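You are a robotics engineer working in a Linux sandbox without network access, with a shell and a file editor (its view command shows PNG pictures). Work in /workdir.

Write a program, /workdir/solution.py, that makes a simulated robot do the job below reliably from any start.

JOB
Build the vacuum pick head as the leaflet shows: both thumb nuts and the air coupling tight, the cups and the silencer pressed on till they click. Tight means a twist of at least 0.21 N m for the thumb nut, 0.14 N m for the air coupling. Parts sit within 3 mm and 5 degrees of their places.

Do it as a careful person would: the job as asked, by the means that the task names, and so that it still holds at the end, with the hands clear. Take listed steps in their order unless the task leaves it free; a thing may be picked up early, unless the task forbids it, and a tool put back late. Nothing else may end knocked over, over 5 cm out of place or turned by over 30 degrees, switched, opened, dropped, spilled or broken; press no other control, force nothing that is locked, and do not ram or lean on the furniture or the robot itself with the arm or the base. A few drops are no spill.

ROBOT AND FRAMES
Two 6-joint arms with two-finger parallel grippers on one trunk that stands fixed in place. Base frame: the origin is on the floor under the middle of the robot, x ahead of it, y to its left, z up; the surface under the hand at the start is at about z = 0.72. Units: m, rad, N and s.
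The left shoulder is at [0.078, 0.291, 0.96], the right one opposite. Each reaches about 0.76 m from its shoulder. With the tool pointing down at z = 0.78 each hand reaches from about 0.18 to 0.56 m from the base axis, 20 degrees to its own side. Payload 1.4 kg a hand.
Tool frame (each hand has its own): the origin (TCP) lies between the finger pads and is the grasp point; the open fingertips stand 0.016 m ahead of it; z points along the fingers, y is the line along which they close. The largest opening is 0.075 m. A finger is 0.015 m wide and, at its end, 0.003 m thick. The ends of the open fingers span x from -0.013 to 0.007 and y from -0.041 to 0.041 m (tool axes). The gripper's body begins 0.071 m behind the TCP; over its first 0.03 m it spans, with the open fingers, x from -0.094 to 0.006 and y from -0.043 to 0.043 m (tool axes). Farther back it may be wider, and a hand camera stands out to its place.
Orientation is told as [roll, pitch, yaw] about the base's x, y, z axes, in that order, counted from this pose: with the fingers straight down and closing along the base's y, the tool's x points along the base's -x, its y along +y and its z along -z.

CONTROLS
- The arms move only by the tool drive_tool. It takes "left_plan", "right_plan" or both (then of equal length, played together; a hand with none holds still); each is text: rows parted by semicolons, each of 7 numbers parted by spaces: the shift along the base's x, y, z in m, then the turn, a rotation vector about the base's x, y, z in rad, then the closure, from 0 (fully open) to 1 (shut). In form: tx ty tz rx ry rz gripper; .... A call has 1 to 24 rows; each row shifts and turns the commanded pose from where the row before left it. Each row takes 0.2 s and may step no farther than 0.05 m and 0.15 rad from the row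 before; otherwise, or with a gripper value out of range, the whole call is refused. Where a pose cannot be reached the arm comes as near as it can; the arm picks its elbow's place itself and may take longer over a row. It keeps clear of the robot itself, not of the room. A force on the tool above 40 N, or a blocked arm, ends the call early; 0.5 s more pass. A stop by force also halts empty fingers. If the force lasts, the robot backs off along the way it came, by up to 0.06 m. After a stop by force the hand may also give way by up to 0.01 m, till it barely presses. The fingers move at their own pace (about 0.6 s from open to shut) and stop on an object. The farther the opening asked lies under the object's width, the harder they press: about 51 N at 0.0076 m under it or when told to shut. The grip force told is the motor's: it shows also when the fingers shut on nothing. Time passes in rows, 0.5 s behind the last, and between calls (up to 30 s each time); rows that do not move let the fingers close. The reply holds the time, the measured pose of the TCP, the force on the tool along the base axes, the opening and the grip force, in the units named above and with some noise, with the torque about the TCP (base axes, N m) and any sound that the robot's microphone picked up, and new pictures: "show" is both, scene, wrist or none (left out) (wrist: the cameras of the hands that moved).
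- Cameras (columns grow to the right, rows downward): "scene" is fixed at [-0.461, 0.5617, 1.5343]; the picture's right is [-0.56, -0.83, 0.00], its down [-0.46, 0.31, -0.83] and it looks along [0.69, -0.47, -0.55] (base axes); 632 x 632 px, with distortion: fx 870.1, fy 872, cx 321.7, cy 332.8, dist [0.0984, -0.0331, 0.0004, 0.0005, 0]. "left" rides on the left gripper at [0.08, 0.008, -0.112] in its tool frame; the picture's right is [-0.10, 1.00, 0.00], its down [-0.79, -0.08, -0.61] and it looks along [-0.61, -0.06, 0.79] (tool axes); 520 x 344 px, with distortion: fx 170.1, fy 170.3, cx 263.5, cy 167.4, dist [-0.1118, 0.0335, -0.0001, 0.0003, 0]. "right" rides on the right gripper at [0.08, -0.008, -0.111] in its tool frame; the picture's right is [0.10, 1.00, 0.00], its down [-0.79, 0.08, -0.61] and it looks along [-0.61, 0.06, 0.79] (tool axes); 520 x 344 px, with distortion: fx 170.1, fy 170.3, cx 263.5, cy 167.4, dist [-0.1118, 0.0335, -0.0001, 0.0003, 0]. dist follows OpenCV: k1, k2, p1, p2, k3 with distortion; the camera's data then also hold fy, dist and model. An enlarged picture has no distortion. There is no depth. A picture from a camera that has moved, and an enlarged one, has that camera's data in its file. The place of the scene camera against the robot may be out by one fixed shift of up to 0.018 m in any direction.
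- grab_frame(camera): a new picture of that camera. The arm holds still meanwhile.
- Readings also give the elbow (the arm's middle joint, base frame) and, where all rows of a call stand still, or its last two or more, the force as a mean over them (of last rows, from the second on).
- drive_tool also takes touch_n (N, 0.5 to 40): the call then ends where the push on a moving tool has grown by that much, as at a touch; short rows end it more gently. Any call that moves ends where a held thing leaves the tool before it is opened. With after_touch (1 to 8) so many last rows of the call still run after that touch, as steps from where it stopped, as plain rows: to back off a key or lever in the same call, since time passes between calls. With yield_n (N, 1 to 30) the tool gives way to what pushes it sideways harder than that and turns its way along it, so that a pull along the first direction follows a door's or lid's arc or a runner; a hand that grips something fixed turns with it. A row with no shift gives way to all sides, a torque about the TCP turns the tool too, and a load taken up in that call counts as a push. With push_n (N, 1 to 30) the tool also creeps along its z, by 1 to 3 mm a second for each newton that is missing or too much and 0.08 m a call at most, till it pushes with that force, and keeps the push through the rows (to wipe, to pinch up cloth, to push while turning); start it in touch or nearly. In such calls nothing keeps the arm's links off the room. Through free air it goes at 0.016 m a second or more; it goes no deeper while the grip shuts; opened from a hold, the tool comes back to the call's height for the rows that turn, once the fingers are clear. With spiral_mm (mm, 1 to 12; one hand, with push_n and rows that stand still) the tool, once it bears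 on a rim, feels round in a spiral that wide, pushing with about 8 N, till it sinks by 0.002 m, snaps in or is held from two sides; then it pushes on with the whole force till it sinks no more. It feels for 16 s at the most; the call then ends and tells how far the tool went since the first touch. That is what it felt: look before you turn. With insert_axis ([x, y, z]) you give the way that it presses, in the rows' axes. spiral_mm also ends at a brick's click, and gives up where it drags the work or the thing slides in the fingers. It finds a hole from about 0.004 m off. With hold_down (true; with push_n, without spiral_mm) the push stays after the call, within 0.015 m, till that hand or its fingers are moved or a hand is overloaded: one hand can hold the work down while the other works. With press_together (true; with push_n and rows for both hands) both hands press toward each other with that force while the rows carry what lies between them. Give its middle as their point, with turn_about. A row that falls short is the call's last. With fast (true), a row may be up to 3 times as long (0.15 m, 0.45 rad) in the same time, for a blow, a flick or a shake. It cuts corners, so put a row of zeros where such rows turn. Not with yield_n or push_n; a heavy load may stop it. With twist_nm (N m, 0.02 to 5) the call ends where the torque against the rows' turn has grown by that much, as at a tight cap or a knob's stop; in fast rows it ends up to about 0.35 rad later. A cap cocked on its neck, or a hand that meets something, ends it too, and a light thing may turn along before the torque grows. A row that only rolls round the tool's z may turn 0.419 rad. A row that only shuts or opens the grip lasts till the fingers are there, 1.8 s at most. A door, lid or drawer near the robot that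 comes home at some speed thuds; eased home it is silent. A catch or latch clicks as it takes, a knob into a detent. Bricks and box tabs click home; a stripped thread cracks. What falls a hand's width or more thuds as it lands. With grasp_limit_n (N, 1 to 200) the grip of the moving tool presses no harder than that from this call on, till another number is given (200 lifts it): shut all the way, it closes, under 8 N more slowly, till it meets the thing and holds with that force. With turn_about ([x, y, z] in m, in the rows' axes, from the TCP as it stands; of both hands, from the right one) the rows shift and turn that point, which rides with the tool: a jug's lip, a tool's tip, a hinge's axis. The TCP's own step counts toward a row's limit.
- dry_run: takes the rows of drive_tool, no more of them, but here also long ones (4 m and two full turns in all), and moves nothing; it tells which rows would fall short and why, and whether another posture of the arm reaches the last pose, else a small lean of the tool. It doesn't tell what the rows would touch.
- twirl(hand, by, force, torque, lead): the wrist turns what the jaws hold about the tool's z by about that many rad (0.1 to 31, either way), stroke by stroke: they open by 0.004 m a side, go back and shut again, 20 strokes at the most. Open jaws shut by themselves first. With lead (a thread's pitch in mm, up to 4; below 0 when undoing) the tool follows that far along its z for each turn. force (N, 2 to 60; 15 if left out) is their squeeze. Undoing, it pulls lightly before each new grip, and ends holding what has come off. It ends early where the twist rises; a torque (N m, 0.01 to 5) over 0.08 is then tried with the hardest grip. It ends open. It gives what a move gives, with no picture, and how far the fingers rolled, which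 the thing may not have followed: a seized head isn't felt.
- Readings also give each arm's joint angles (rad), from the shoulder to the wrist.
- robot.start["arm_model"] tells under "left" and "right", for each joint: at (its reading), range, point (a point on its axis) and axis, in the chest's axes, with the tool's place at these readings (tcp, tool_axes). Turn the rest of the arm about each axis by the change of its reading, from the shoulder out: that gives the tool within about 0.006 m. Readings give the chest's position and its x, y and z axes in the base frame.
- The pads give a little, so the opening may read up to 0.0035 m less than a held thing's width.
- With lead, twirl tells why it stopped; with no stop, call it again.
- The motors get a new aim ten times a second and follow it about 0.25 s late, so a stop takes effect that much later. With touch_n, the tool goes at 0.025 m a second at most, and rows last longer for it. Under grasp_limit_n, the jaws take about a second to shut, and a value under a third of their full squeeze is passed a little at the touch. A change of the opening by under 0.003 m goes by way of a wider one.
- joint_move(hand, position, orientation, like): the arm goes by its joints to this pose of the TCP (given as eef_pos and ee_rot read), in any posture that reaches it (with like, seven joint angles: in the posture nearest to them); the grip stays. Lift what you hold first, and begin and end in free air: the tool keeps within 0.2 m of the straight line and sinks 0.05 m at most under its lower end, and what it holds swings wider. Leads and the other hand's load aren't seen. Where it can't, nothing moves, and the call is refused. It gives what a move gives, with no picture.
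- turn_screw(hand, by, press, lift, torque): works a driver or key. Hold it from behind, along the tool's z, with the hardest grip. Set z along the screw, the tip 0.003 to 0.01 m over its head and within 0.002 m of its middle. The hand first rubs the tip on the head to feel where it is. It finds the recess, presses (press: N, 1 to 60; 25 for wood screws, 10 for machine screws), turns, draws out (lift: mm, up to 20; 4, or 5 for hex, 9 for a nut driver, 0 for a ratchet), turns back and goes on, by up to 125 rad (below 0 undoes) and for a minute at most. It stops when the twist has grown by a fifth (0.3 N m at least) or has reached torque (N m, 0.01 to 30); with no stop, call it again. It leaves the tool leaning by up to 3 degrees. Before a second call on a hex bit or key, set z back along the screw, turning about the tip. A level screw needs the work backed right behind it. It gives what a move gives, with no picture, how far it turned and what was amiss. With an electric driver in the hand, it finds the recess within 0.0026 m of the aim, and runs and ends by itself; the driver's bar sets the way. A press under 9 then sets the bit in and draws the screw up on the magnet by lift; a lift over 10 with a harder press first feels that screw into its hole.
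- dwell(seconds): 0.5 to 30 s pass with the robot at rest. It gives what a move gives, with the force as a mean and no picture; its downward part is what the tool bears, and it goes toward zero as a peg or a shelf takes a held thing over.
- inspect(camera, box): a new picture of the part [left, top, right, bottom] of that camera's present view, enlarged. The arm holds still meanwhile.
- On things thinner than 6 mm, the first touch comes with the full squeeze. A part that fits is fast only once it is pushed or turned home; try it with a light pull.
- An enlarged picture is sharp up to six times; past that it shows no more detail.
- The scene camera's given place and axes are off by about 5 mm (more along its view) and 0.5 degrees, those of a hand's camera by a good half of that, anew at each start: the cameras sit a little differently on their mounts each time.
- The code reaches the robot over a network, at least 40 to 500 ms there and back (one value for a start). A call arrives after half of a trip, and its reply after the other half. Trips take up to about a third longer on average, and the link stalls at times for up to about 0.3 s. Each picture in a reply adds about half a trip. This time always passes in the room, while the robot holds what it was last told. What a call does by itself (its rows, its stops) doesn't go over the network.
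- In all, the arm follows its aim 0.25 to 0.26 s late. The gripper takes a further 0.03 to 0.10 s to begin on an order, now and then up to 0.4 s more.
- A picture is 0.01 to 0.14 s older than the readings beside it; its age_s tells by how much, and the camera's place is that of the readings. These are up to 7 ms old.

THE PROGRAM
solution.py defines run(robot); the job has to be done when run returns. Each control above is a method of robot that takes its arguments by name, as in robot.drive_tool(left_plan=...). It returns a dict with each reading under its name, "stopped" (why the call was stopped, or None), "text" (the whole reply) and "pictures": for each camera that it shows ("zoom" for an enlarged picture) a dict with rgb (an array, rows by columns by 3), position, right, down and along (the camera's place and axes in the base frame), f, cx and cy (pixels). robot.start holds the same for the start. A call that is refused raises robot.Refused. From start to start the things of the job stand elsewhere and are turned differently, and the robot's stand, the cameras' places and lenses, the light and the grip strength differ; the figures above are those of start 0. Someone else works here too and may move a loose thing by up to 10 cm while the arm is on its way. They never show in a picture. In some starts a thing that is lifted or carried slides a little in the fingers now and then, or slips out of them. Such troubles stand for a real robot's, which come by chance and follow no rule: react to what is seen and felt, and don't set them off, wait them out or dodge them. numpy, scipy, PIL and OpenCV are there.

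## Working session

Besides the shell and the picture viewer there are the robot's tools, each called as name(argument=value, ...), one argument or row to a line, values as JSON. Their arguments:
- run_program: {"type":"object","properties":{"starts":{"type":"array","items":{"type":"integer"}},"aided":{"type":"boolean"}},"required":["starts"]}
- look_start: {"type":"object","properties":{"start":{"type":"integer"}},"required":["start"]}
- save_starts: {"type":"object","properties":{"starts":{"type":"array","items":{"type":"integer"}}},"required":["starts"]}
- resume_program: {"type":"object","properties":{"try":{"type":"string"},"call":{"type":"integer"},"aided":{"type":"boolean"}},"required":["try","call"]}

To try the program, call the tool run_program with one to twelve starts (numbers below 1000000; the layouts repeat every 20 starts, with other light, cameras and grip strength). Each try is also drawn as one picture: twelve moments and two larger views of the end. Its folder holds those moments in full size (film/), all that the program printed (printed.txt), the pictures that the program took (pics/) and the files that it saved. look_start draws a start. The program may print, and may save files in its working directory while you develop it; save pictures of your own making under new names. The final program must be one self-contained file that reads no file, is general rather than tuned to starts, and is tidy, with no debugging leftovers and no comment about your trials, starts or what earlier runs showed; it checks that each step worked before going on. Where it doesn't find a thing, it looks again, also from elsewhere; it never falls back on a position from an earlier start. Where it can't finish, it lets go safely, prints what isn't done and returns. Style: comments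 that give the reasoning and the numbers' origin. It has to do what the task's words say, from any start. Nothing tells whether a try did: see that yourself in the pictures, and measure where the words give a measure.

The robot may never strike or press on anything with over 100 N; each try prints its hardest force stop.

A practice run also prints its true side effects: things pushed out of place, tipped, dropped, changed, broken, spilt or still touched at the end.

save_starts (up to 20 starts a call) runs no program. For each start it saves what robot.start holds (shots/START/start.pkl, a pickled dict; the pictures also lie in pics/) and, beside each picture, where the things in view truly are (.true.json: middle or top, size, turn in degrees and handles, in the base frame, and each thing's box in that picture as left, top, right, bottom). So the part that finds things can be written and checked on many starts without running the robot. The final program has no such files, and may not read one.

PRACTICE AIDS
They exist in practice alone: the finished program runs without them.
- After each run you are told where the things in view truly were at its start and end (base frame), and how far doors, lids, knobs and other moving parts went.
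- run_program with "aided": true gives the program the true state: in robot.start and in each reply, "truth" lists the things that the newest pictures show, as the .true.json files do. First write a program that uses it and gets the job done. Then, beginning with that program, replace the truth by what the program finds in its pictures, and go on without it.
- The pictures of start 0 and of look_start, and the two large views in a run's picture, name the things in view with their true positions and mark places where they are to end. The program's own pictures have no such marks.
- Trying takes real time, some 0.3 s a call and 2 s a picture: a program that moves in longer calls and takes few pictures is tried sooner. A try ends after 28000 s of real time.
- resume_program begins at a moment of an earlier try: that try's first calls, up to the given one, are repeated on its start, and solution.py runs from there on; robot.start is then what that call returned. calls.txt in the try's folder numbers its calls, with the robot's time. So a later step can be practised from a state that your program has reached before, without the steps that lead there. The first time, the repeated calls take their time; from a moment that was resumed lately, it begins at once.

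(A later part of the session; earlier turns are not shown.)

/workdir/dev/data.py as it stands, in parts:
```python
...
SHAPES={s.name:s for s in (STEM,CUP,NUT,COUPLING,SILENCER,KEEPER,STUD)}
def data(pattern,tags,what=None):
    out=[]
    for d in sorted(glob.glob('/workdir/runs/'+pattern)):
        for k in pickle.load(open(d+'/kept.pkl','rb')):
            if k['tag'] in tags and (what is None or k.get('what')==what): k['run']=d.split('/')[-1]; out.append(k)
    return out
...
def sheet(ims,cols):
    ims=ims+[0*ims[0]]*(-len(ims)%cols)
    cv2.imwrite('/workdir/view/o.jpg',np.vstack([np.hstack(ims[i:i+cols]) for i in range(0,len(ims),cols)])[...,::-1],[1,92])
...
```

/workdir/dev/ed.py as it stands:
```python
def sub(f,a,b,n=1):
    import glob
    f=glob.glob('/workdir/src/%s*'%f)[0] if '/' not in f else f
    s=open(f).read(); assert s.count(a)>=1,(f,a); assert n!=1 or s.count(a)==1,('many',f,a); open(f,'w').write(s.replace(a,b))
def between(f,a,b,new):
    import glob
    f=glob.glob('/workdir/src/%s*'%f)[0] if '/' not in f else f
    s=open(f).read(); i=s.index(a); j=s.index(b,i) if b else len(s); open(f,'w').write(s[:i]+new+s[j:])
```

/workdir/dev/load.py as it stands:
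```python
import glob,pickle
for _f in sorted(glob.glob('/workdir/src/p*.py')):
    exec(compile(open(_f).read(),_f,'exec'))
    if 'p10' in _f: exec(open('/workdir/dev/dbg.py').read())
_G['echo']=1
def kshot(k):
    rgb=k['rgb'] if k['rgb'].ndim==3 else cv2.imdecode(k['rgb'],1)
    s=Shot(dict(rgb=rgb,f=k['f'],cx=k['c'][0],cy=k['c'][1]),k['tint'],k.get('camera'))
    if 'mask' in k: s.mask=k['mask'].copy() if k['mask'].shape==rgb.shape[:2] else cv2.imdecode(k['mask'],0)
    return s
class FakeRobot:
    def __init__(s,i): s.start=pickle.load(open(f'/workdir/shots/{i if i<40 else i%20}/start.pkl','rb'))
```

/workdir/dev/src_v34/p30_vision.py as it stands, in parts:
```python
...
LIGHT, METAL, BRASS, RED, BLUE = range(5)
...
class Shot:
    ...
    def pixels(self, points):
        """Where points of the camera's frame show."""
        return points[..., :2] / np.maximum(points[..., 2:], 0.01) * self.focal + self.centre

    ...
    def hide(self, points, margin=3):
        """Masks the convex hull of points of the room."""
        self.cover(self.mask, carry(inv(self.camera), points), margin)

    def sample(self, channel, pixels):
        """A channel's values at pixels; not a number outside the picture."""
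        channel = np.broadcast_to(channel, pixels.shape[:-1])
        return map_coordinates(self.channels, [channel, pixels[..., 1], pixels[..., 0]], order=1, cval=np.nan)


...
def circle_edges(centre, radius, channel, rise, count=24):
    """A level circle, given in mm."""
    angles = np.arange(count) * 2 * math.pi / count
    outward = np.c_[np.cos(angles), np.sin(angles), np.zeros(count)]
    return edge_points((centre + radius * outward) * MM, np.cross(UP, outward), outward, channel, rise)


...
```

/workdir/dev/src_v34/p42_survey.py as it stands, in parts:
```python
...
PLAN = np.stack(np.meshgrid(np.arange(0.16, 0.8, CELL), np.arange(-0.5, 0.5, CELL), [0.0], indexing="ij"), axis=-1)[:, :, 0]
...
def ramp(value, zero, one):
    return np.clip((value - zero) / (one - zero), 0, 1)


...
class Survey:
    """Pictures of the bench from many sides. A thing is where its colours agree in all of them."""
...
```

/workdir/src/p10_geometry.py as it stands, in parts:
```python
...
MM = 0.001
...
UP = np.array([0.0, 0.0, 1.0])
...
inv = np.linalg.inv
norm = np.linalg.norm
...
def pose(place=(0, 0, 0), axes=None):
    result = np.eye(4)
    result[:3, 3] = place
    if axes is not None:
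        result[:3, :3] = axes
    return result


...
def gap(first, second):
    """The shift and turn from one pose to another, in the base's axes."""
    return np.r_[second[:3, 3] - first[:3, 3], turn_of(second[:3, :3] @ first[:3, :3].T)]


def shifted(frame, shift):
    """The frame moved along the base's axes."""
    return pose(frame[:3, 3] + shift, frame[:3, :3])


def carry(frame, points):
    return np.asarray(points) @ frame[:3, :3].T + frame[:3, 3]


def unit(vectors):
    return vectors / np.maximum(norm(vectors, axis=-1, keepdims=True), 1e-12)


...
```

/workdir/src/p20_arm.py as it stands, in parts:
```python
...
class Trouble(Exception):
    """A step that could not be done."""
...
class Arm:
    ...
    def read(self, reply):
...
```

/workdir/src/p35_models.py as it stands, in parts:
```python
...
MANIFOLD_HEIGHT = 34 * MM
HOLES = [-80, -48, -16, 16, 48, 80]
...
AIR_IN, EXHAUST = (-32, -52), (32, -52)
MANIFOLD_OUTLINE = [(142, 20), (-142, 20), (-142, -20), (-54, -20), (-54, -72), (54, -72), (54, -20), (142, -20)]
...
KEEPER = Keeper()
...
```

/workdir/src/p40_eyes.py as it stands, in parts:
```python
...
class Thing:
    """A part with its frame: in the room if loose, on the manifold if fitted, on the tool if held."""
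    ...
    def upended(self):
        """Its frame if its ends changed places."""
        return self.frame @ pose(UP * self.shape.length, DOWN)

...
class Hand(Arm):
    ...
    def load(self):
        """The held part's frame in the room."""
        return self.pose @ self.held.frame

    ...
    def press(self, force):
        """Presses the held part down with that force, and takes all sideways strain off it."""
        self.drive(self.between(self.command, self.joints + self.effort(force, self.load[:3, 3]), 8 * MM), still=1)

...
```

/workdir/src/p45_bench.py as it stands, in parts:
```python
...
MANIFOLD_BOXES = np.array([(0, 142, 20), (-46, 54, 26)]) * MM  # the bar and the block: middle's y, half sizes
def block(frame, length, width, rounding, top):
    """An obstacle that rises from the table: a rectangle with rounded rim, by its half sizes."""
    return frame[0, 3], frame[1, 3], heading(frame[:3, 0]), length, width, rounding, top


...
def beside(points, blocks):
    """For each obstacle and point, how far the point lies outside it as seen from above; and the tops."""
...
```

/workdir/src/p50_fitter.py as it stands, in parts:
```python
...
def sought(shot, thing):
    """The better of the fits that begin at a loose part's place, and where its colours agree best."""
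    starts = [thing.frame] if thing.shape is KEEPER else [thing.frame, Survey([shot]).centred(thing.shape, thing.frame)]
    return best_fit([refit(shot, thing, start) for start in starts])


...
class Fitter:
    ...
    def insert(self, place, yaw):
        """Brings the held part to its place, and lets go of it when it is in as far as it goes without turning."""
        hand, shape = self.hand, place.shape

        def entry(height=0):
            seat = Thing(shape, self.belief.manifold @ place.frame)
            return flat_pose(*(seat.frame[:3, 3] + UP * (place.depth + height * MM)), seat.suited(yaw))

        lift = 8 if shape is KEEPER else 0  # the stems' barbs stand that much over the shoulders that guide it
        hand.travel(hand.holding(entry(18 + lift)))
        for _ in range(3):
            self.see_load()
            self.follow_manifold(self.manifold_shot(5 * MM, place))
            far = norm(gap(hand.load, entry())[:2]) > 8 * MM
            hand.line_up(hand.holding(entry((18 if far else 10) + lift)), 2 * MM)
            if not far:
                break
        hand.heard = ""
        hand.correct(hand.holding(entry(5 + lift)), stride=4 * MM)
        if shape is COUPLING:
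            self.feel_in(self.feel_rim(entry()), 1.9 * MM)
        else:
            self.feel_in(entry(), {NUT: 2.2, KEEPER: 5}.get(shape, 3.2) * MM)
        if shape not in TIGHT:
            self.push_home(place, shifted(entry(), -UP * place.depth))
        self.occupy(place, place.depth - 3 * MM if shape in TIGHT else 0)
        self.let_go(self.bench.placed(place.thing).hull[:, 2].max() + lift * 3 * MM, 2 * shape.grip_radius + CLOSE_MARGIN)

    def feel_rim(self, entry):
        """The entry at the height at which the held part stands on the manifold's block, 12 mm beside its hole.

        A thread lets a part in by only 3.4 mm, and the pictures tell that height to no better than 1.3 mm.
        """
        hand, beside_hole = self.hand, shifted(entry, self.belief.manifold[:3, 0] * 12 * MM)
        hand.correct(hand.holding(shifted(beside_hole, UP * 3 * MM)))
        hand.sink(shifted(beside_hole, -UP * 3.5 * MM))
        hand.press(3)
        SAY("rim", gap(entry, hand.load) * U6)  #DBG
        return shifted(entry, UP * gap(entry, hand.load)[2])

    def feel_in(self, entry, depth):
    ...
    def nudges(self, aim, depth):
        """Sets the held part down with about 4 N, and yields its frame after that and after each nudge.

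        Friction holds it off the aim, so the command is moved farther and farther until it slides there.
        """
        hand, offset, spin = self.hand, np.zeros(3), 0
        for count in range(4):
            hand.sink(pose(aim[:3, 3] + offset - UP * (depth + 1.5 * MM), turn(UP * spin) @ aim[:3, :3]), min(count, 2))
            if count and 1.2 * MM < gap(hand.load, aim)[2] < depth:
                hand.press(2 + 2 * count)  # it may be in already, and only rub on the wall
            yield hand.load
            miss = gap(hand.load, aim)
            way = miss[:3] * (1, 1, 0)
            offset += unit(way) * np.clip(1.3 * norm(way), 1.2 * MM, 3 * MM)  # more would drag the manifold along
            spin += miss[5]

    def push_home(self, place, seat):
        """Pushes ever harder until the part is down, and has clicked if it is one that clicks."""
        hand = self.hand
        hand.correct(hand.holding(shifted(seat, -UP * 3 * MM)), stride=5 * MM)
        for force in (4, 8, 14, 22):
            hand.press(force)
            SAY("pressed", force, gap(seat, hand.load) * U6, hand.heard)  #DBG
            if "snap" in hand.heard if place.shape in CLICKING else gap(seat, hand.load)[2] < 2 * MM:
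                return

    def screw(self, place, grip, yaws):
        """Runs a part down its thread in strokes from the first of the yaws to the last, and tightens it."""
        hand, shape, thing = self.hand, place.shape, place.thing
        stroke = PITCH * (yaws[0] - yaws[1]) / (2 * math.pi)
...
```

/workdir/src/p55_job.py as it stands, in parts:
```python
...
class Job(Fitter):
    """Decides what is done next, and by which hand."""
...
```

run_program(
  starts=[25,33,26,34,22,30],
  aided=true,
)

```text
start 25: the program ran to its end; ended at 237 s after 176 calls; force stops 0; side effects: none; picture: runs/036_start25/film.png
truly, at the start (base frame, m): vacuum manifold middle [0.422, -0.031, 0.749], turned -102.0 degrees; brass stem middle [0.411, 0.287, 0.759], turned -80.0 degrees; brass stem middle [0.419, 0.238, 0.759], turned -80.0 degrees; brass stem middle [0.46, 0.295, 0.759], turned -80.0 degrees; brass stem middle [0.469, 0.246, 0.759], turned -80.0 degrees; brass stem middle [0.51, 0.304, 0.759], turned -80.0 degrees; brass stem middle [0.518, 0.254, 0.759], turned -80.0 degrees; keeper plate middle [0.263, 0.033, 0.74], turned -90.0 degrees; suction cup middle [0.278, -0.243, 0.744], turned -92.0 degrees; suction cup middle [0.276, -0.293, 0.744], turned -92.0 degrees; suction cup middle [0.317, -0.233, 0.744], turned 133.0 degrees; suction cup middle [0.326, -0.295, 0.744], turned -92.0 degrees; suction cup middle [0.378, -0.247, 0.744], turned -92.0 degrees; suction cup middle [0.376, -0.297, 0.744], turned -92.0 degrees; thumb nut middle [0.428, -0.249, 0.739], turned -92.0 degrees; thumb nut middle [0.426, -0.299, 0.739], turned -92.0 degrees
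truly, at the end (base frame, m): vacuum manifold middle [0.422, -0.031, 0.749], turned -102.0 degrees; brass stem middle [0.411, 0.287, 0.759], turned -81.0 degrees; brass stem middle [0.419, 0.238, 0.759], turned -81.0 degrees; brass stem middle [0.46, 0.295, 0.759], turned -81.0 degrees; brass stem middle [0.468, 0.246, 0.759], turned -81.0 degrees; brass stem middle [0.51, 0.304, 0.759], turned -81.0 degrees; brass stem middle [0.518, 0.254, 0.759], turned -81.0 degrees; keeper plate middle [0.263, 0.033, 0.74], turned -90.0 degrees; suction cup middle [0.278, -0.243, 0.744], turned -92.0 degrees; suction cup middle [0.276, -0.293, 0.744], turned -92.0 degrees; suction cup middle [0.317, -0.233, 0.744], turned 133.0 degrees; suction cup middle [0.326, -0.295, 0.744], turned -92.0 degrees; suction cup middle [0.378, -0.247, 0.744], turned -92.0 degrees; suction cup middle [0.376, -0.297, 0.744], turned -92.0 degrees; thumb nut middle [0.428, -0.249, 0.739], turned -92.0 degrees; thumb nut middle [0.426, -0.299, 0.739], turned -92.0 degrees
sight [ 0.61  0.01 -0.79] rim -2.0 flat -0.0 -0.1 -0.1 -0.2 p8 -0.8 in (0.5 -0.6 -2.5) (0.6 -0.8 -2.7) (0.3 -1.1 -3.4)
height 4.5
sight [ 0.5   0.03 -0.87] rim -2.0 flat 0.4 0.0 -0.0 -0.2 p8 -1.0 in (0.6 -0.0 -2.1) (0.6 -0.3 -2.8) (0.4 -0.6 -3.5)
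height 4.3
The pick head is built.

start 33: the program ran to its end; ended at 271 s after 199 calls; force stops 0; side effects: none; picture: runs/036_start33/film.png
truly, at the start (base frame, m): vacuum manifold middle [0.478, 0.029, 0.749], turned 86.0 degrees; brass stem middle [0.352, 0.302, 0.759], turned -59.0 degrees; brass stem middle [0.378, 0.259, 0.759], turned -59.0 degrees; brass stem middle [0.395, 0.328, 0.759], turned -59.0 degrees; brass stem middle [0.42, 0.285, 0.759], turned -59.0 degrees; brass stem middle [0.437, 0.354, 0.759], turned -59.0 degrees; brass stem middle [0.47, 0.325, 0.759], turned -36.0 degrees; keeper plate middle [0.288, 0.002, 0.74], turned -86.0 degrees; suction cup middle [0.381, -0.188, 0.744], turned -106.0 degrees; suction cup middle [0.367, -0.236, 0.744], turned -106.0 degrees; suction cup middle [0.441, -0.226, 0.741], turned -131.0 degrees; suction cup middle [0.415, -0.25, 0.744], turned -106.0 degrees; suction cup middle [0.477, -0.215, 0.744], turned -106.0 degrees; suction cup middle [0.463, -0.263, 0.744], turned -106.0 degrees; thumb nut middle [0.525, -0.229, 0.739], turned -106.0 degrees; thumb nut middle [0.512, -0.277, 0.739], turned -106.0 degrees
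truly, at the end (base frame, m): vacuum manifold middle [0.478, 0.029, 0.749], turned 86.0 degrees; brass stem middle [0.352, 0.302, 0.759], turned -59.0 degrees; brass stem middle [0.378, 0.259, 0.759], turned -59.0 degrees; brass stem middle [0.395, 0.328, 0.759], turned -59.0 degrees; brass stem middle [0.42, 0.285, 0.759], turned -59.0 degrees; brass stem middle [0.437, 0.354, 0.759], turned -59.0 degrees; brass stem middle [0.47, 0.325, 0.759], turned -36.0 degrees; keeper plate middle [0.288, 0.002, 0.74], turned -86.0 degrees; suction cup middle [0.381, -0.188, 0.744], turned -106.0 degrees; suction cup middle [0.367, -0.236, 0.744], turned -106.0 degrees; suction cup middle [0.441, -0.226, 0.741], turned -131.0 degrees; suction cup middle [0.415, -0.25, 0.744], turned -106.0 degrees; suction cup middle [0.477, -0.215, 0.744], turned -106.0 degrees; suction cup middle [0.463, -0.263, 0.744], turned -106.0 degrees; thumb nut middle [0.525, -0.229, 0.739], turned -106.0 degrees; thumb nut middle [0.512, -0.277, 0.739], turned -106.0 degrees
sight [ 0.73 -0.11 -0.67] rim -2.3 flat -0.2 -0.1 -0.2 -0.3 p8 -1.0 in (2.2 -0.4 -2.1) (1.9 -0.2 -2.9) (1.3 -0.1 -3.2)
height 5.0
sight [ 0.68 -0.   -0.73] rim -2.7 flat 0.5 0.1 0.2 -0.4 p8 -0.7 in (1.8 0.4 -2.6) (1.7 0.7 -3.2) (1.3 0.7 -3.9)
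height 4.9
The pick head is built.

start 26: the program ran to its end; ended at 264 s after 195 calls; force stops 0; side effects: none; picture: runs/036_start26/film.png
truly, at the start (base frame, m): vacuum manifold middle [0.516, -0.057, 0.749], turned 85.0 degrees; brass stem middle [0.366, 0.24, 0.759], turned -108.0 degrees; brass stem middle [0.351, 0.192, 0.759], turned -108.0 degrees; brass stem middle [0.414, 0.224, 0.759], turned -108.0 degrees; brass stem middle [0.449, 0.189, 0.74], turned -75.0 degrees; brass stem middle [0.461, 0.209, 0.759], turned -108.0 degrees; brass stem middle [0.446, 0.161, 0.759], turned -108.0 degrees; keeper plate middle [0.416, -0.042, 0.74], turned -89.0 degrees; suction cup middle [0.43, -0.273, 0.744], turned -92.0 degrees; suction cup middle [0.429, -0.323, 0.744], turned -92.0 degrees; suction cup middle [0.48, -0.274, 0.744], turned -92.0 degrees; suction cup middle [0.479, -0.324, 0.744], turned -92.0 degrees; suction cup middle [0.53, -0.276, 0.744], turned -92.0 degrees; suction cup middle [0.529, -0.326, 0.744], turned -92.0 degrees; thumb nut middle [0.58, -0.277, 0.739], turned -92.0 degrees; thumb nut middle [0.579, -0.327, 0.739], turned -92.0 degrees
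truly, at the end (base frame, m): vacuum manifold middle [0.516, -0.057, 0.749], turned 85.0 degrees; brass stem middle [0.366, 0.24, 0.759], turned -108.0 degrees; brass stem middle [0.351, 0.192, 0.759], turned -108.0 degrees; brass stem middle [0.414, 0.224, 0.759], turned -108.0 degrees; brass stem middle [0.449, 0.189, 0.74], turned -75.0 degrees; brass stem middle [0.461, 0.209, 0.759], turned -108.0 degrees; brass stem middle [0.446, 0.161, 0.759], turned -108.0 degrees; keeper plate middle [0.416, -0.042, 0.74], turned -89.0 degrees; suction cup middle [0.43, -0.273, 0.744], turned -92.0 degrees; suction cup middle [0.429, -0.323, 0.744], turned -92.0 degrees; suction cup middle [0.48, -0.274, 0.744], turned -92.0 degrees; suction cup middle [0.479, -0.324, 0.744], turned -92.0 degrees; suction cup middle [0.53, -0.276, 0.744], turned -92.0 degrees; suction cup middle [0.529, -0.326, 0.744], turned -92.0 degrees; thumb nut middle [0.58, -0.277, 0.739], turned -92.0 degrees; thumb nut middle [0.579, -0.327, 0.739], turned -92.0 degrees
sight [ 0.89 -0.09 -0.45] rim -3.4 flat 1.1 0.4 1.2 0.6 p8 -1.6 in (1.7 -3.2 -3.0) (1.7 -3.5 -2.8) (0.9 -4.0 -4.6)
height 5.1
sight [ 0.67 -0.04 -0.74] rim -2.4 flat 0.6 0.9 -0.5 -0.3 p8 -1.7 in (0.7 -0.0 -2.2) (0.3 0.2 -2.9) (-0.1 0.8 -4.5)
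height 5.2
The pick head is built.

start 34: the program ran to its end; ended at 236 s after 182 calls; force stops 0; side effects: none; picture: runs/036_start34/film.png
truly, at the start (base frame, m): vacuum manifold middle [0.503, -0.056, 0.749], turned 98.0 degrees; brass stem middle [0.476, 0.29, 0.759], turned -118.0 degrees; brass stem middle [0.521, 0.191, 0.759], turned -18.0 degrees; brass stem middle [0.53, 0.252, 0.759], turned 11.0 degrees; brass stem middle [0.497, 0.222, 0.759], turned -118.0 degrees; brass stem middle [0.557, 0.217, 0.759], turned 93.0 degrees; brass stem middle [0.549, 0.176, 0.759], turned 62.0 degrees; keeper plate middle [0.372, 0.016, 0.74], turned -94.0 degrees; suction cup middle [0.447, -0.256, 0.744], turned -102.0 degrees; suction cup middle [0.437, -0.305, 0.744], turned -102.0 degrees; suction cup middle [0.496, -0.267, 0.744], turned -102.0 degrees; suction cup middle [0.486, -0.316, 0.744], turned -102.0 degrees; suction cup middle [0.545, -0.277, 0.744], turned -102.0 degrees; suction cup middle [0.534, -0.326, 0.744], turned -102.0 degrees; thumb nut middle [0.594, -0.287, 0.739], turned -102.0 degrees; thumb nut middle [0.583, -0.336, 0.739], turned -102.0 degrees
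truly, at the end (base frame, m): vacuum manifold middle [0.502, -0.056, 0.749], turned 98.0 degrees; brass stem middle [0.476, 0.29, 0.759], turned -118.0 degrees; brass stem middle [0.521, 0.191, 0.759], turned -18.0 degrees; brass stem middle [0.53, 0.252, 0.759], turned 11.0 degrees; brass stem middle [0.497, 0.222, 0.759], turned -118.0 degrees; brass stem middle [0.557, 0.217, 0.759], turned 93.0 degrees; brass stem middle [0.549, 0.176, 0.759], turned 62.0 degrees; keeper plate middle [0.372, 0.016, 0.74], turned -94.0 degrees; suction cup middle [0.447, -0.256, 0.744], turned -102.0 degrees; suction cup middle [0.437, -0.305, 0.744], turned -102.0 degrees; suction cup middle [0.496, -0.267, 0.744], turned -102.0 degrees; suction cup middle [0.486, -0.316, 0.744], turned -102.0 degrees; suction cup middle [0.545, -0.277, 0.744], turned -102.0 degrees; suction cup middle [0.534, -0.326, 0.744], turned -102.0 degrees; thumb nut middle [0.594, -0.287, 0.739], turned -102.0 degrees; thumb nut middle [0.583, -0.336, 0.739], turned -102.0 degrees
sight [ 0.89 -0.07 -0.45] rim -2.9 flat 0.3 0.3 -0.0 -0.1 p8 -1.8 in (1.5 -1.4 -2.3) (1.1 -1.5 -3.3) (0.6 -1.6 -5.0)
height 5.2
sight [ 0.69 -0.03 -0.73] rim -2.9 flat 0.4 0.3 0.2 0.6 p8 -1.7 in (0.8 -0.3 -2.6) (1.0 -0.3 -2.9) (0.4 -0.3 -4.2)
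height 4.8
The pick head is built.

start 22: the program ran to its end; ended at 251 s after 186 calls; force stops 0; side effects: none; picture: runs/036_start22/film.png
truly, at the start (base frame, m): vacuum manifold middle [0.422, 0.02, 0.749], turned -107.0 degrees; brass stem middle [0.317, 0.26, 0.759], turned -89.0 degrees; brass stem middle [0.318, 0.21, 0.759], turned -89.0 degrees; brass stem middle [0.367, 0.261, 0.759], turned -89.0 degrees; brass stem middle [0.385, 0.218, 0.759], turned -169.0 degrees; brass stem middle [0.417, 0.262, 0.759], turned -89.0 degrees; brass stem middle [0.418, 0.212, 0.759], turned -89.0 degrees; keeper plate middle [0.243, 0.059, 0.74], turned -89.0 degrees; suction cup middle [0.254, -0.202, 0.744], turned -121.0 degrees; suction cup middle [0.229, -0.245, 0.744], turned -121.0 degrees; suction cup middle [0.297, -0.228, 0.744], turned -121.0 degrees; suction cup middle [0.271, -0.271, 0.744], turned -121.0 degrees; suction cup middle [0.34, -0.254, 0.744], turned -121.0 degrees; suction cup middle [0.3, -0.302, 0.744], turned -153.0 degrees; thumb nut middle [0.383, -0.279, 0.739], turned -121.0 degrees; thumb nut middle [0.357, -0.322, 0.739], turned -121.0 degrees
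truly, at the end (base frame, m): vacuum manifold middle [0.422, 0.02, 0.749], turned -107.0 degrees; brass stem middle [0.317, 0.26, 0.759], turned -89.0 degrees; brass stem middle [0.318, 0.21, 0.759], turned -89.0 degrees; brass stem middle [0.367, 0.261, 0.759], turned -89.0 degrees; brass stem middle [0.385, 0.218, 0.759], turned -169.0 degrees; brass stem middle [0.417, 0.262, 0.759], turned -89.0 degrees; brass stem middle [0.418, 0.212, 0.759], turned -89.0 degrees; keeper plate middle [0.243, 0.059, 0.74], turned -89.0 degrees; suction cup middle [0.254, -0.202, 0.744], turned -121.0 degrees; suction cup middle [0.229, -0.245, 0.744], turned -121.0 degrees; suction cup middle [0.297, -0.228, 0.744], turned -121.0 degrees; suction cup middle [0.271, -0.271, 0.744], turned -121.0 degrees; suction cup middle [0.34, -0.254, 0.744], turned -121.0 degrees; suction cup middle [0.3, -0.302, 0.744], turned -153.0 degrees; thumb nut middle [0.383, -0.279, 0.739], turned -121.0 degrees; thumb nut middle [0.357, -0.322, 0.739], turned -121.0 degrees
sight [ 0.49  0.03 -0.87] rim -1.8 flat 0.4 0.3 -0.2 -0.5 p8 -0.9 in (1.3 -0.7 -2.6) (1.2 -1.1 -3.0) (1.2 -1.4 -3.5)
height 4.4
sight [ 0.51  0.03 -0.86] rim -2.0 flat 0.2 0.1 0.1 0.2 p8 -0.3 in (1.5 -0.0 -2.8) (1.5 -0.2 -2.7) (1.0 -0.3 -3.6)
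height 4.3
The pick head is built.

start 30: the program ran to its end; ended at 250 s after 200 calls; force stops 0; side effects: none; picture: runs/036_start30/film.png
truly, at the start (base frame, m): vacuum manifold middle [0.54, 0.064, 0.749], turned -97.0 degrees; brass stem middle [0.374, 0.297, 0.759], turned -101.0 degrees; brass stem middle [0.393, 0.267, 0.759], turned -67.0 degrees; brass stem middle [0.409, 0.311, 0.759], turned -79.0 degrees; brass stem middle [0.439, 0.286, 0.759], turned -67.0 degrees; brass stem middle [0.465, 0.352, 0.759], turned -67.0 degrees; brass stem middle [0.485, 0.306, 0.759], turned -67.0 degrees; keeper plate middle [0.363, -0.024, 0.74], turned -85.0 degrees; suction cup middle [0.49, -0.184, 0.744], turned -103.0 degrees; suction cup middle [0.479, -0.233, 0.744], turned -103.0 degrees; suction cup middle [0.539, -0.195, 0.744], turned -103.0 degrees; suction cup middle [0.528, -0.244, 0.744], turned -103.0 degrees; suction cup middle [0.588, -0.207, 0.744], turned -103.0 degrees; suction cup middle [0.576, -0.255, 0.744], turned -103.0 degrees; thumb nut middle [0.636, -0.218, 0.739], turned -103.0 degrees; thumb nut middle [0.625, -0.267, 0.739], turned -103.0 degrees
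truly, at the end (base frame, m): vacuum manifold middle [0.523, 0.065, 0.749], turned -101.0 degrees; brass stem middle [0.374, 0.297, 0.759], turned -101.0 degrees; brass stem middle [0.393, 0.267, 0.759], turned -67.0 degrees; brass stem middle [0.409, 0.311, 0.759], turned -79.0 degrees; brass stem middle [0.439, 0.286, 0.759], turned -67.0 degrees; brass stem middle [0.465, 0.352, 0.759], turned -67.0 degrees; brass stem middle [0.485, 0.306, 0.759], turned -67.0 degrees; keeper plate middle [0.363, -0.024, 0.74], turned -85.0 degrees; suction cup middle [0.49, -0.184, 0.744], turned -103.0 degrees; suction cup middle [0.479, -0.233, 0.744], turned -103.0 degrees; suction cup middle [0.539, -0.195, 0.744], turned -103.0 degrees; suction cup middle [0.528, -0.244, 0.744], turned -103.0 degrees; suction cup middle [0.588, -0.207, 0.744], turned -103.0 degrees; suction cup middle [0.576, -0.255, 0.744], turned -103.0 degrees; thumb nut middle [0.636, -0.218, 0.739], turned -103.0 degrees; thumb nut middle [0.625, -0.267, 0.739], turned -103.0 degrees
sight [ 0.62  0.02 -0.79] rim -1.8 flat 0.5 0.8 0.2 0.3 p8 -0.2 in (0.8 -0.7 -2.0) (0.8 -0.8 -2.3) (0.3 -1.1 -3.3)
height 5.2
sight [ 0.62  0.01 -0.78] rim -1.6 flat 0.1 0.1 -0.2 0.0 p8 -0.6 in (0.6 0.5 -2.4) (0.4 0.1 -2.8) (0.4 0.2 -3.5)
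height 5.2
The pick head is built.
```

```bash
cd /workdir; grep -h "\] in \|not in" runs/036*/trace.txt | cut -c1-170; for sh in stem keeper nut cup silencer; do echo $sh; for d in runs/034_start*; do awk -v sh=$sh '/plan the /{cur=$5} /\] in [0-9]/{if(cur==sh) printf "%s:%s ", $4, $NF}' $d/trace.txt; done | sed 's/|[-0-9.]*)//g'; echo; done
```

```text
[123 175s] not in (0.0 0.0 0.0|0.0) (-0.4 -0.1 1.7|0.1) (-0.7 0.2 -0.1|0.1) (-0.6 0.3 -0.3|-0.3) (-0.8 0.4 -0.6|-0.0) (-0.5 0.2 0.0|-0.1)
[126 178s] in 1 (0.7 -0.5 0.0|0.0) (0.1 -0.6 0.8|-0.2) (0.9 -0.9 -0.3|-0.1) (0.6 -1.3 -2.6|-0.1)
[169 228s] not in (0.0 0.0 0.0|0.0) (-1.4 0.5 0.8|0.2) (-1.6 0.7 -0.1|0.0) (-1.5 0.8 -0.1|-0.1) (-1.3 1.0 -0.3|-0.0) (-1.1 0.9 -0.2|-0.1)
[175 235s] in 1 (0.2 -0.3 0.0|0.0) (-0.8 0.4 0.7|-0.1) (1.4 -1.2 0.1|-0.1) (1.2 -0.9 -2.8|0.1)
[124 174s] in 0 (0.0 0.0 0.0|0.0) (0.3 -1.0 -0.2|-0.2) (0.1 -0.9 -1.3|-0.1) (0.0 -0.8 -2.5|-0.0)
[165 220s] in 0 (0.0 0.0 0.0|0.0) (-0.8 -0.4 0.5|0.0) (0.6 -0.4 -1.8|-0.1) (0.5 -0.4 -2.1|-0.1)
[129 179s] not in (0.0 0.0 0.0|0.0) (0.5 0.6 2.3|-0.1) (0.3 -0.5 1.2|-0.1) (-0.1 -0.2 0.5|-0.0) (-0.0 -0.2 0.9|-0.0) (-0.1 0.1 0.4|0.0)
[136 187s] not in (0.2 1.3 0.0|0.0) (-0.2 0.2 1.7|-0.1) (0.3 -0.2 1.0|-0.2) (0.2 0.1 1.0|-0.1) (-0.5 0.8 0.1|-0.0) (-0.4 0.6 0.5|-0.0)
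[142 195s] in 2 (-1.2 -1.0 0.0|0.0) (-1.0 -1.5 4.3|-0.1) (0.0 -3.2 0.5|-0.1) (-0.8 -3.5 -3.0|-0.1)
[184 249s] in 0 (0.0 0.0 0.0|0.0) (-0.4 -0.3 0.9|-0.0) (0.6 0.3 -2.2|0.1)
[148 191s] in 0 (0.0 0.0 0.0|0.0) (0.2 -0.4 0.8|0.0) (0.5 -1.0 -1.8|0.0) (0.5 -0.9 -2.0|0.1)
[189 235s] in 0 (0.0 0.0 0.0|0.0) (-1.2 0.3 0.5|0.1) (0.4 0.8 0.1|0.1) (0.8 0.2 -2.4|0.1)
[128 180s] not in (0.0 0.0 0.0|0.0) (0.4 0.2 0.6|-0.0) (-0.1 0.5 0.5|-0.0) (-0.4 0.4 -0.1|0.0) (-0.4 0.2 -0.1|-0.0) (-0.3 0.2 -0.2|-0.1)
[132 184s] in 1 (0.8 -0.8 0.0|0.0) (0.8 -0.7 1.5|-0.0) (2.4 -2.2 -0.1|0.1) (1.5 -1.6 -2.1|0.1)
[176 241s] not in (0.0 0.0 0.0|0.0) (-2.4 -0.2 1.4|-0.1) (-2.0 -0.1 0.2|-0.1) (-1.0 0.5 0.2|-0.0) (-0.4 0.1 0.4|0.1) (-0.6 -0.0 -0.4|0.1)
[183 249s] not in (0.8 -0.3 0.0|0.0) (0.5 0.4 3.8|0.1) (2.8 -1.3 1.1|-0.2) (2.3 -2.2 0.5|-0.1) (1.8 -1.3 0.5|-0.1) (1.2 -0.7 0.7|0.0)
[188 255s] in 2 (0.8 0.7 0.0|0.0) (1.5 0.0 4.5|-0.0) (3.2 1.3 2.5|-0.0) (1.3 1.3 -2.6|-0.0)
[127 164s] not in (0.0 0.0 0.0|0.0) (1.1 1.3 2.5|0.2) (1.8 -0.3 1.3|0.2) (1.9 -1.2 0.3|0.1) (1.2 -1.5 -0.5|0.1) (1.3 -1.7 -0.0|0.0)
[131 170s] in 1 (-0.2 0.0 0.0|0.0) (-0.5 -0.6 2.4|-0.0) (0.4 -1.5 0.6|-0.1) (2.5 -3.0 -0.0|-0.0) (0.2 -2.0 -2.3|-0.1)
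[171 221s] in 0 (0.0 0.0 0.0|0.0) (-0.4 0.2 1.7|-0.0) (1.4 1.1 0.5|-0.1) (0.8 0.0 -2.6|-0.0)
stem
0:-5.5 0:-7.3 0:-6.1 0:-5.2 0:-4.0 0:-3.7 0:-4.4 0:-8.9 0:-7.6 0:-7.8 0:-4.0 0:-4.1 0:-9.8 0:-4.5 0:-8.1 0:-5.9 0:-3.9 0:-16.3 0:-3.4 0:-8.9 0:-8.2 0:-8.0 0:-6.0 0:-5.6 1:-4.1 0:-6.1 0:-4.9 0:-4.8 0:-5.3 0:-6.9 0:-4.1 1:-3.5 0:-4.0 0:-9.6 0:-4.9 0:-5.3 0:-4.9 0:-6.8 0:-7.8 0:-9.6 2:-3.8 1:-3.4 0:-7.2 0:-4.0 0:-8.6 0:-4.5 0:-3.7 0:-7.3 0:-5.0 1:-4.1 0:-4.4 0:-3.5 1:-5.4 1:-4.2 0:-4.6 0:-7.6 0:-5.0 0:-7.6 0:-4.2 0:-6.8 
keeper
0:-6.3 1:-12.0 0:-8.8 0:-5.7 0:-10.1 0:-5.8 0:-6.6 0:-7.1 
nut
0:-5.1 0:-4.0 0:-5.8 0:-3.5 0:-3.1 0:-3.6 0:-5.2 0:-3.6 0:-3.3 0:-3.3 0:-4.2 0:-4.0 0:-4.0 0:-3.1 0:-3.4 1:-3.4 
cup
0:-6.8 0:-7.0 0:-5.8 0:-4.4 0:-6.5 0:-7.5 0:-4.0 0:-6.8 0:-4.9 0:-3.8 0:-7.4 0:-6.7 0:-5.3 0:-5.1 0:-5.1 0:-4.2 0:-6.2 0:-5.8 0:-4.5 0:-7.1 0:-4.1 0:-4.4 0:-6.5 0:-4.0 0:-7.3 0:-6.4 0:-4.3 0:-6.3 0:-8.0 0:-7.2 0:-5.2 1:-3.8 0:-5.4 0:-7.9 0:-7.6 0:-7.8 0:-5.1 0:-8.3 0:-6.1 0:-4.9 0:-3.4 0:-8.6 0:-4.2 0:-6.0 0:-9.0 0:-7.1 0:-7.9 0:-5.1 
silencer
0:-6.6 0:-4.3 0:-3.7 0:-4.5 0:-12.1 
```

```bash
cd /workdir; cat > /tmp/e.py <<'E'
exec(open('/workdir/dev/ed.py').read())
sub('p50','''        return shifted(entry, UP * gap(entry, hand.load)[2])
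''','''        # The error is partly one of distance from the camera, so about half of it shows sideways too.
        sight = unit((entry - hand.camera)[:3, 3] * (1, 1, 0))
        return shifted(entry, gap(entry, hand.load)[2] * (UP - 0.45 * sight))
''')
sub('p50','to no better than 1.3 mm','to no better than 2 mm')
sub('p50','entry()), 1.9 * MM)','entry()), 1.7 * MM)')
sub('p50','''only rub on the wall
''','''only rub on the wall
                hand.press(3)  # the hand bends by up to 0.3 mm for each newton, which would pass for depth
''')
sub('p50','''< 2 * MM:
                return

''','''< 2 * MM:
                return
        if gap(seat, hand.load)[2] > place.depth / 2:
            raise Trouble(f"{place} does not go home")

''')
E
python3 /tmp/e.py; cat > dev/n4.py <<'E'
exec(open('/workdir/dev/data.py').read())
import sys
for run in ('035_start28','035_start35','035_start36','035_start39'):
    D=[k for k in pickle.load(open(f'runs/{run}/kept.pkl','rb')) if k['tag'].startswith('survey')]
    print(run,sorted({(int(k['tag'][6:]),k['n']) for k in D}))
ims=[]
for run,n in (('035_start28',-2),('035_start36',-1),('035_start39',-1)):
    D=[k for k in pickle.load(open(f'runs/{run}/kept.pkl','rb')) if k['tag'].startswith('survey')]
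    t=sorted({int(k['tag'][6:]) for k in D})[n]; D=[k for k in D if k['tag']=='survey%d'%t]
    c=np.array([0.47,0.1 if '39' not in run else .24,.74])
    D.sort(key=lambda k: norm(kshot(k).pixels(carry(inv(k['camera']),c))-np.array(kshot(k).mask.shape[::-1])/2))
    ims+=[cv2.resize(kshot(k).rgb,(660,438)) for k in D[:2]]
sheet(ims,2)
E
python3 dev/n4.py
```

```text
035_start28 [(1, 86), (2, 281), (3, 572), (4, 619), (5, 672), (6, 746), (7, 955), (8, 1020), (9, 1088), (10, 1160), (11, 1235), (12, 1312)]
035_start35 [(1, 86), (2, 260), (3, 410), (4, 464), (5, 690), (6, 761)]
035_start36 [(1, 86), (2, 254), (3, 403), (4, 586), (5, 682), (6, 736), (7, 789), (8, 921), (9, 1045), (10, 1207), (11, 1337), (12, 1396), (13, 1457)]
035_start39 [(1, 86), (2, 297), (3, 494), (4, 734), (5, 791), (6, 851), (7, 955), (8, 1174), (9, 1234), (10, 1355), (11, 1415), (12, 1478)]
```

View /workdir/view/o.jpg

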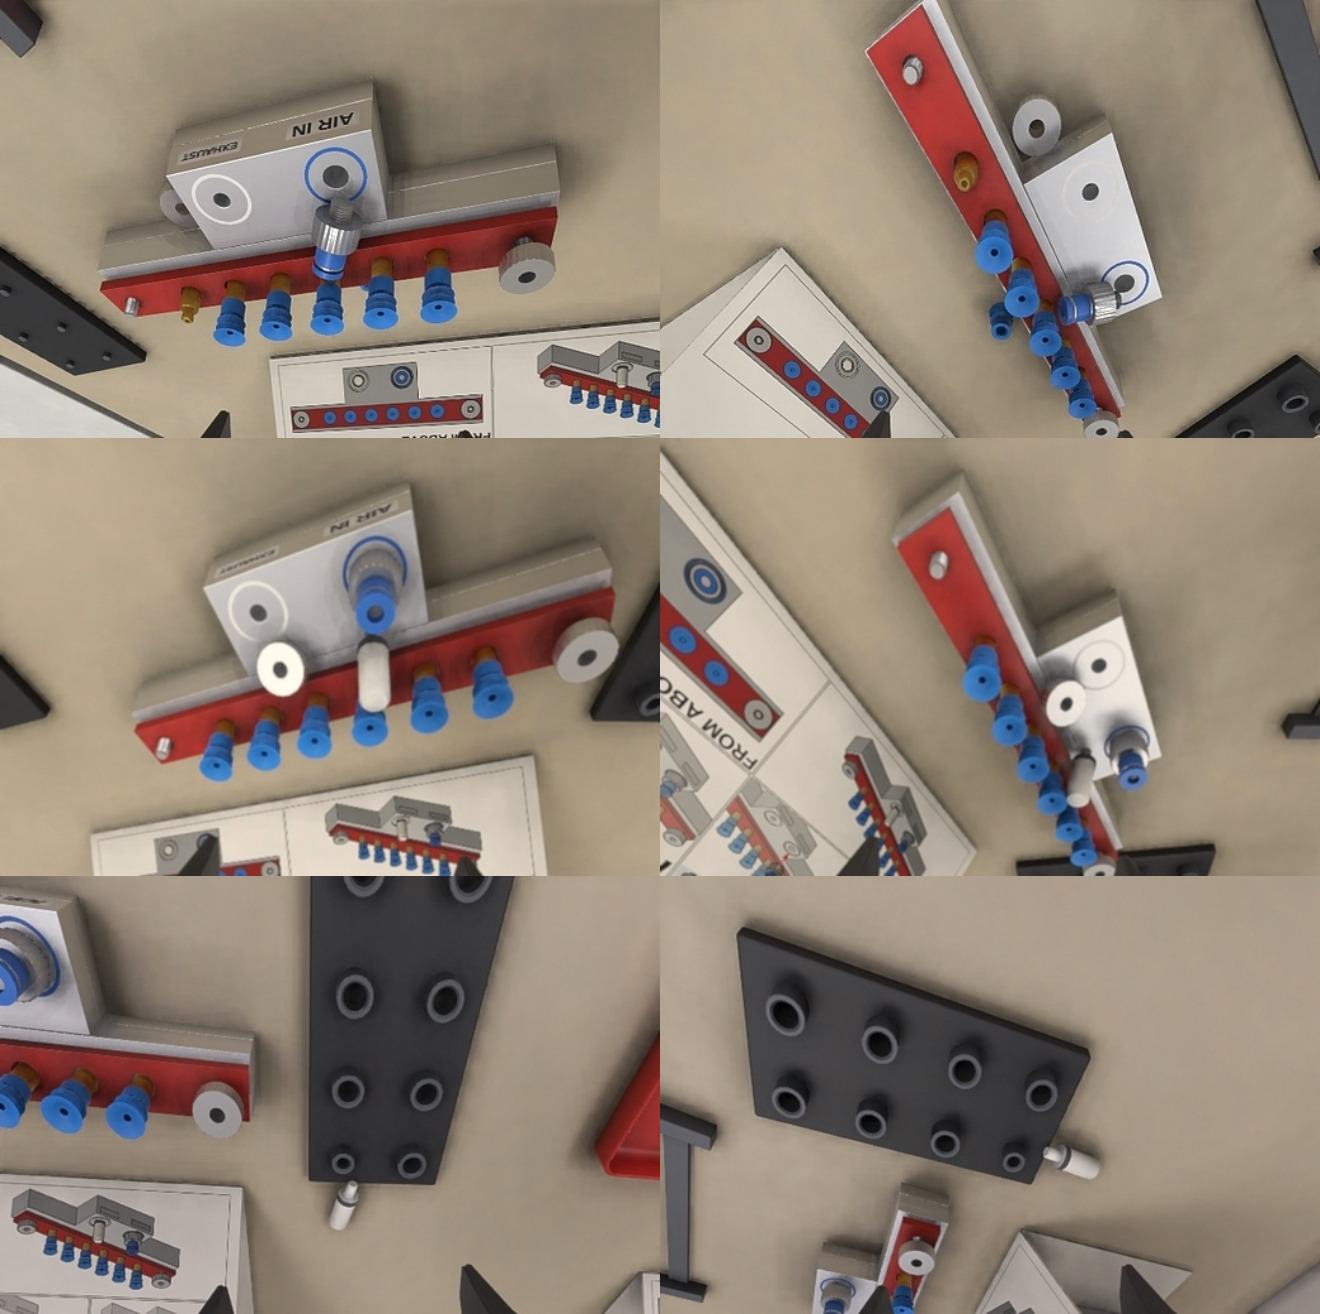

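```bash
cd /workdir; cat > dev/n5.py <<'E'
exec(open('/workdir/dev/data.py').read())
for what in ('nut','cup','coupling','silencer','stem'):
    R=[]
    for k in data('03[45]*',('part',),what)[:60]:
        s=kshot(k); t=Thing(SHAPES[what],k['camera']@k['frame'])
        if t.lies: continue
        a=sought(s,t); b=sought(s,Thing(t.shape,t.upended()))
        R.append((a.share,b.share))
        if a.share<b.share+.15 or a.share<.65: print('  ',what,k['run'],k['n'],t.frame[2,2].round(1),a.hits,round(a.share,2),b.hits,round(b.share,2))
    R=np.array(R); print(what,len(R),R.mean(0),R.min(0),R.max(0))
E
python3 dev/n5.py
```

```text
   nut 035_start28 390 -1.0 106 0.46 100 0.96
   nut 035_start28 515 1.0 72 0.69 191 0.79
   nut 035_start35 551 -1.0 107 0.46 93 0.89
   nut 035_start35 781 -1.0 101 0.44 95 0.91
   nut 035_start36 793 1.0 20 0.19 23 0.1
   nut 035_start39 737 1.0 9 0.33 21 0.28
nut 41 [0.8  0.53] [0.19 0.1 ] [0.96 0.96]
   cup 035_start28 898 1.0 61 0.35 45 0.29
   cup 035_start28 907 -1.0 34 0.24 52 0.31
   cup 035_start28 965 1.0 57 0.34 59 0.39
   cup 035_start28 1031 1.0 62 0.35 46 0.3
   cup 035_start28 1040 -1.0 43 0.3 27 0.18
cup 58 [0.84 0.32] [0.24 0.18] [0.94 0.47]
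   coupling 034_start25 764 1.0 41 0.33 33 0.34
   coupling 034_start25 814 1.0 44 0.35 43 0.45
   coupling 034_start25 865 1.0 52 0.42 27 0.28
   coupling 034_start25 917 1.0 35 0.28 33 0.34
   coupling 035_start36 1210 1.0 21 0.16 15 0.15
coupling 16 [0.67 0.26] [0.16 0.13] [0.9  0.45]
   silencer 034_start26 912 1.0 94 0.58 65 0.42
   silencer 035_start36 1472 1.0 99 0.63 80 0.52
silencer 8 [0.71 0.44] [0.58 0.31] [0.77 0.54]
stem 58 [0.74 0.25] [0.65 0.15] [0.89 0.48]
```

```bash
cd /workdir; cat > dev/n6.py <<'E'
exec(open('/workdir/dev/data.py').read())
def busy(shot):
    light=cv2.GaussianBlur(shot.channels[LIGHT],(0,0),1)
    return np.float32(ramp(np.hypot(cv2.Sobel(light,-1,1,0),cv2.Sobel(light,-1,0,1))/8,0.01,0.03))
def prism(shot,frame,corners,low,high):
    eye=inv(frame)@shot.camera
    for a,b in zip(corners,np.roll(corners,-1,axis=0)):
        seen=np.cross(np.r_[b-a,0],UP)@(eye[:3,3]-np.r_[a,0])>0
        shot.hide(carry(frame,np.array([np.r_[p,z] for p in (a,b) for z in (high-1*MM,high,low if seen else high)])),5)
ims=[]
for run,n in (('035_start28',3),('035_start28',11),('035_start36',4),('035_start36',12),('035_start35',4),('035_start39',8)):
    D=data(run,('survey%d'%n,)); J=Job(FakeRobot(int(run[-2:]))); J.belief.mean[:]=D[0]['mean']; B=J.bench
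    B.fitted=[Thing(SHAPES[a],f) for a,f in D[0]['fitted']]; M=J.belief.manifold
    S=Survey([kshot(k) for k in D])
    for i,s in enumerate(S.shots):
        S.colours[i]=np.float32([busy(s)])
        prism(s,M,np.array(MANIFOLD_OUTLINE)*MM,-MANIFOLD_HEIGHT,0)
        for t in B.fitted:
            if t.shape is KEEPER: prism(s,M,np.array([(141,15),(-141,15),(-141,-15),(141,-15)])*MM,0,12*MM)
            else:
                h=carry(t.frame,t.shape.hull); h[:,2]=np.maximum(h[:,2],0); s.hide(carry(M,h),4)
        for c,r in [((x,0),6.4) for x in HOLES]+[(AIR_IN,6.4),(EXHAUST,4.4),(AIR_IN,15),(EXHAUST,15)]:
            px=s.pixels(carry(inv(s.camera)@M,circle_edges((*c,0),r,0,0)[:,:3])).round().astype(np.int32)
            if np.abs(px).max()<2000: cv2.polylines(s.mask,[px],True,1,11)
    floor=B.floor(PLAN)
    v,seen=np.sum([S.sample(i,0,PLAN+np.multiply.outer(floor+10*MM,UP)) for i in range(len(S.shots))],axis=0)
    im=cv2.GaussianBlur(v,(0,0),3.5)/(cv2.GaussianBlur(seen,(0,0),3.5)+1)
    near=beside(PLAN.reshape(-1,3),[block(M@pose((0,y,0)),*size,0,0) for y,*size in MANIFOLD_BOXES])[0].min(0).reshape(floor.shape)<25*MM
    sc=im*near; out=[]
    for _ in range(5):
        c=np.unravel_index(sc.argmax(),sc.shape); out.append('%.2f@%s'%(sc[c],PLAN[c][:2].round(3))); sc[norm(PLAN-PLAN[c],axis=2)<25*MM]=0
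    print(run,n,*out)
    g=np.uint8(np.clip(im*(.5+.5*near)*700,0,255))[90:250,150:350]; ims.append(cv2.resize(np.dstack([g]*3),None,fx=2,fy=2))
    i=np.argmin([norm(s.pixels(carry(inv(s.camera),M[:3,3]))-np.array(s.mask.shape[::-1])/2) for s in S.shots]); s=S.shots[i]
    ims.append(cv2.resize(np.uint8(np.dstack([S.colours[i][0]*255*(1-s.mask),s.rgb[...,1]*.6,s.mask*120])),(400,320)))
sheet(ims,4)
E
python3 dev/n6.py
```

```text
035_start28 3 0.49@[ 0.44 -0.06] 0.41@[0.5  0.17] 0.34@[0.44 0.09] 0.28@[ 0.45 -0.08] 0.26@[0.53 0.16]
035_start28 11 0.50@[0.46 0.04] 0.45@[ 0.44 -0.06] 0.44@[0.54 0.04] 0.36@[0.47 0.06] 0.34@[0.54 0.02]
035_start36 4 0.47@[ 0.47 -0.01] 0.46@[0.46 0.18] 0.43@[ 0.47 -0.03] 0.37@[0.47 0.02] 0.36@[0.44 0.18]
035_start36 12 0.54@[ 0.46 -0.01] 0.51@[0.46 0.03] 0.45@[ 0.47 -0.03] 0.44@[0.44 0.18] 0.38@[0.47 0.18]
035_start35 4 0.38@[0.45 0.  ] 0.33@[0.53 0.09] 0.30@[ 0.44 -0.14] 0.29@[0.48 0.01] 0.27@[0.5  0.09]
035_start39 8 0.47@[0.51 0.23] 0.32@[0.54 0.23] 0.29@[0.47 0.13] 0.22@[0.5  0.13] 0.20@[0.57 0.22]
```

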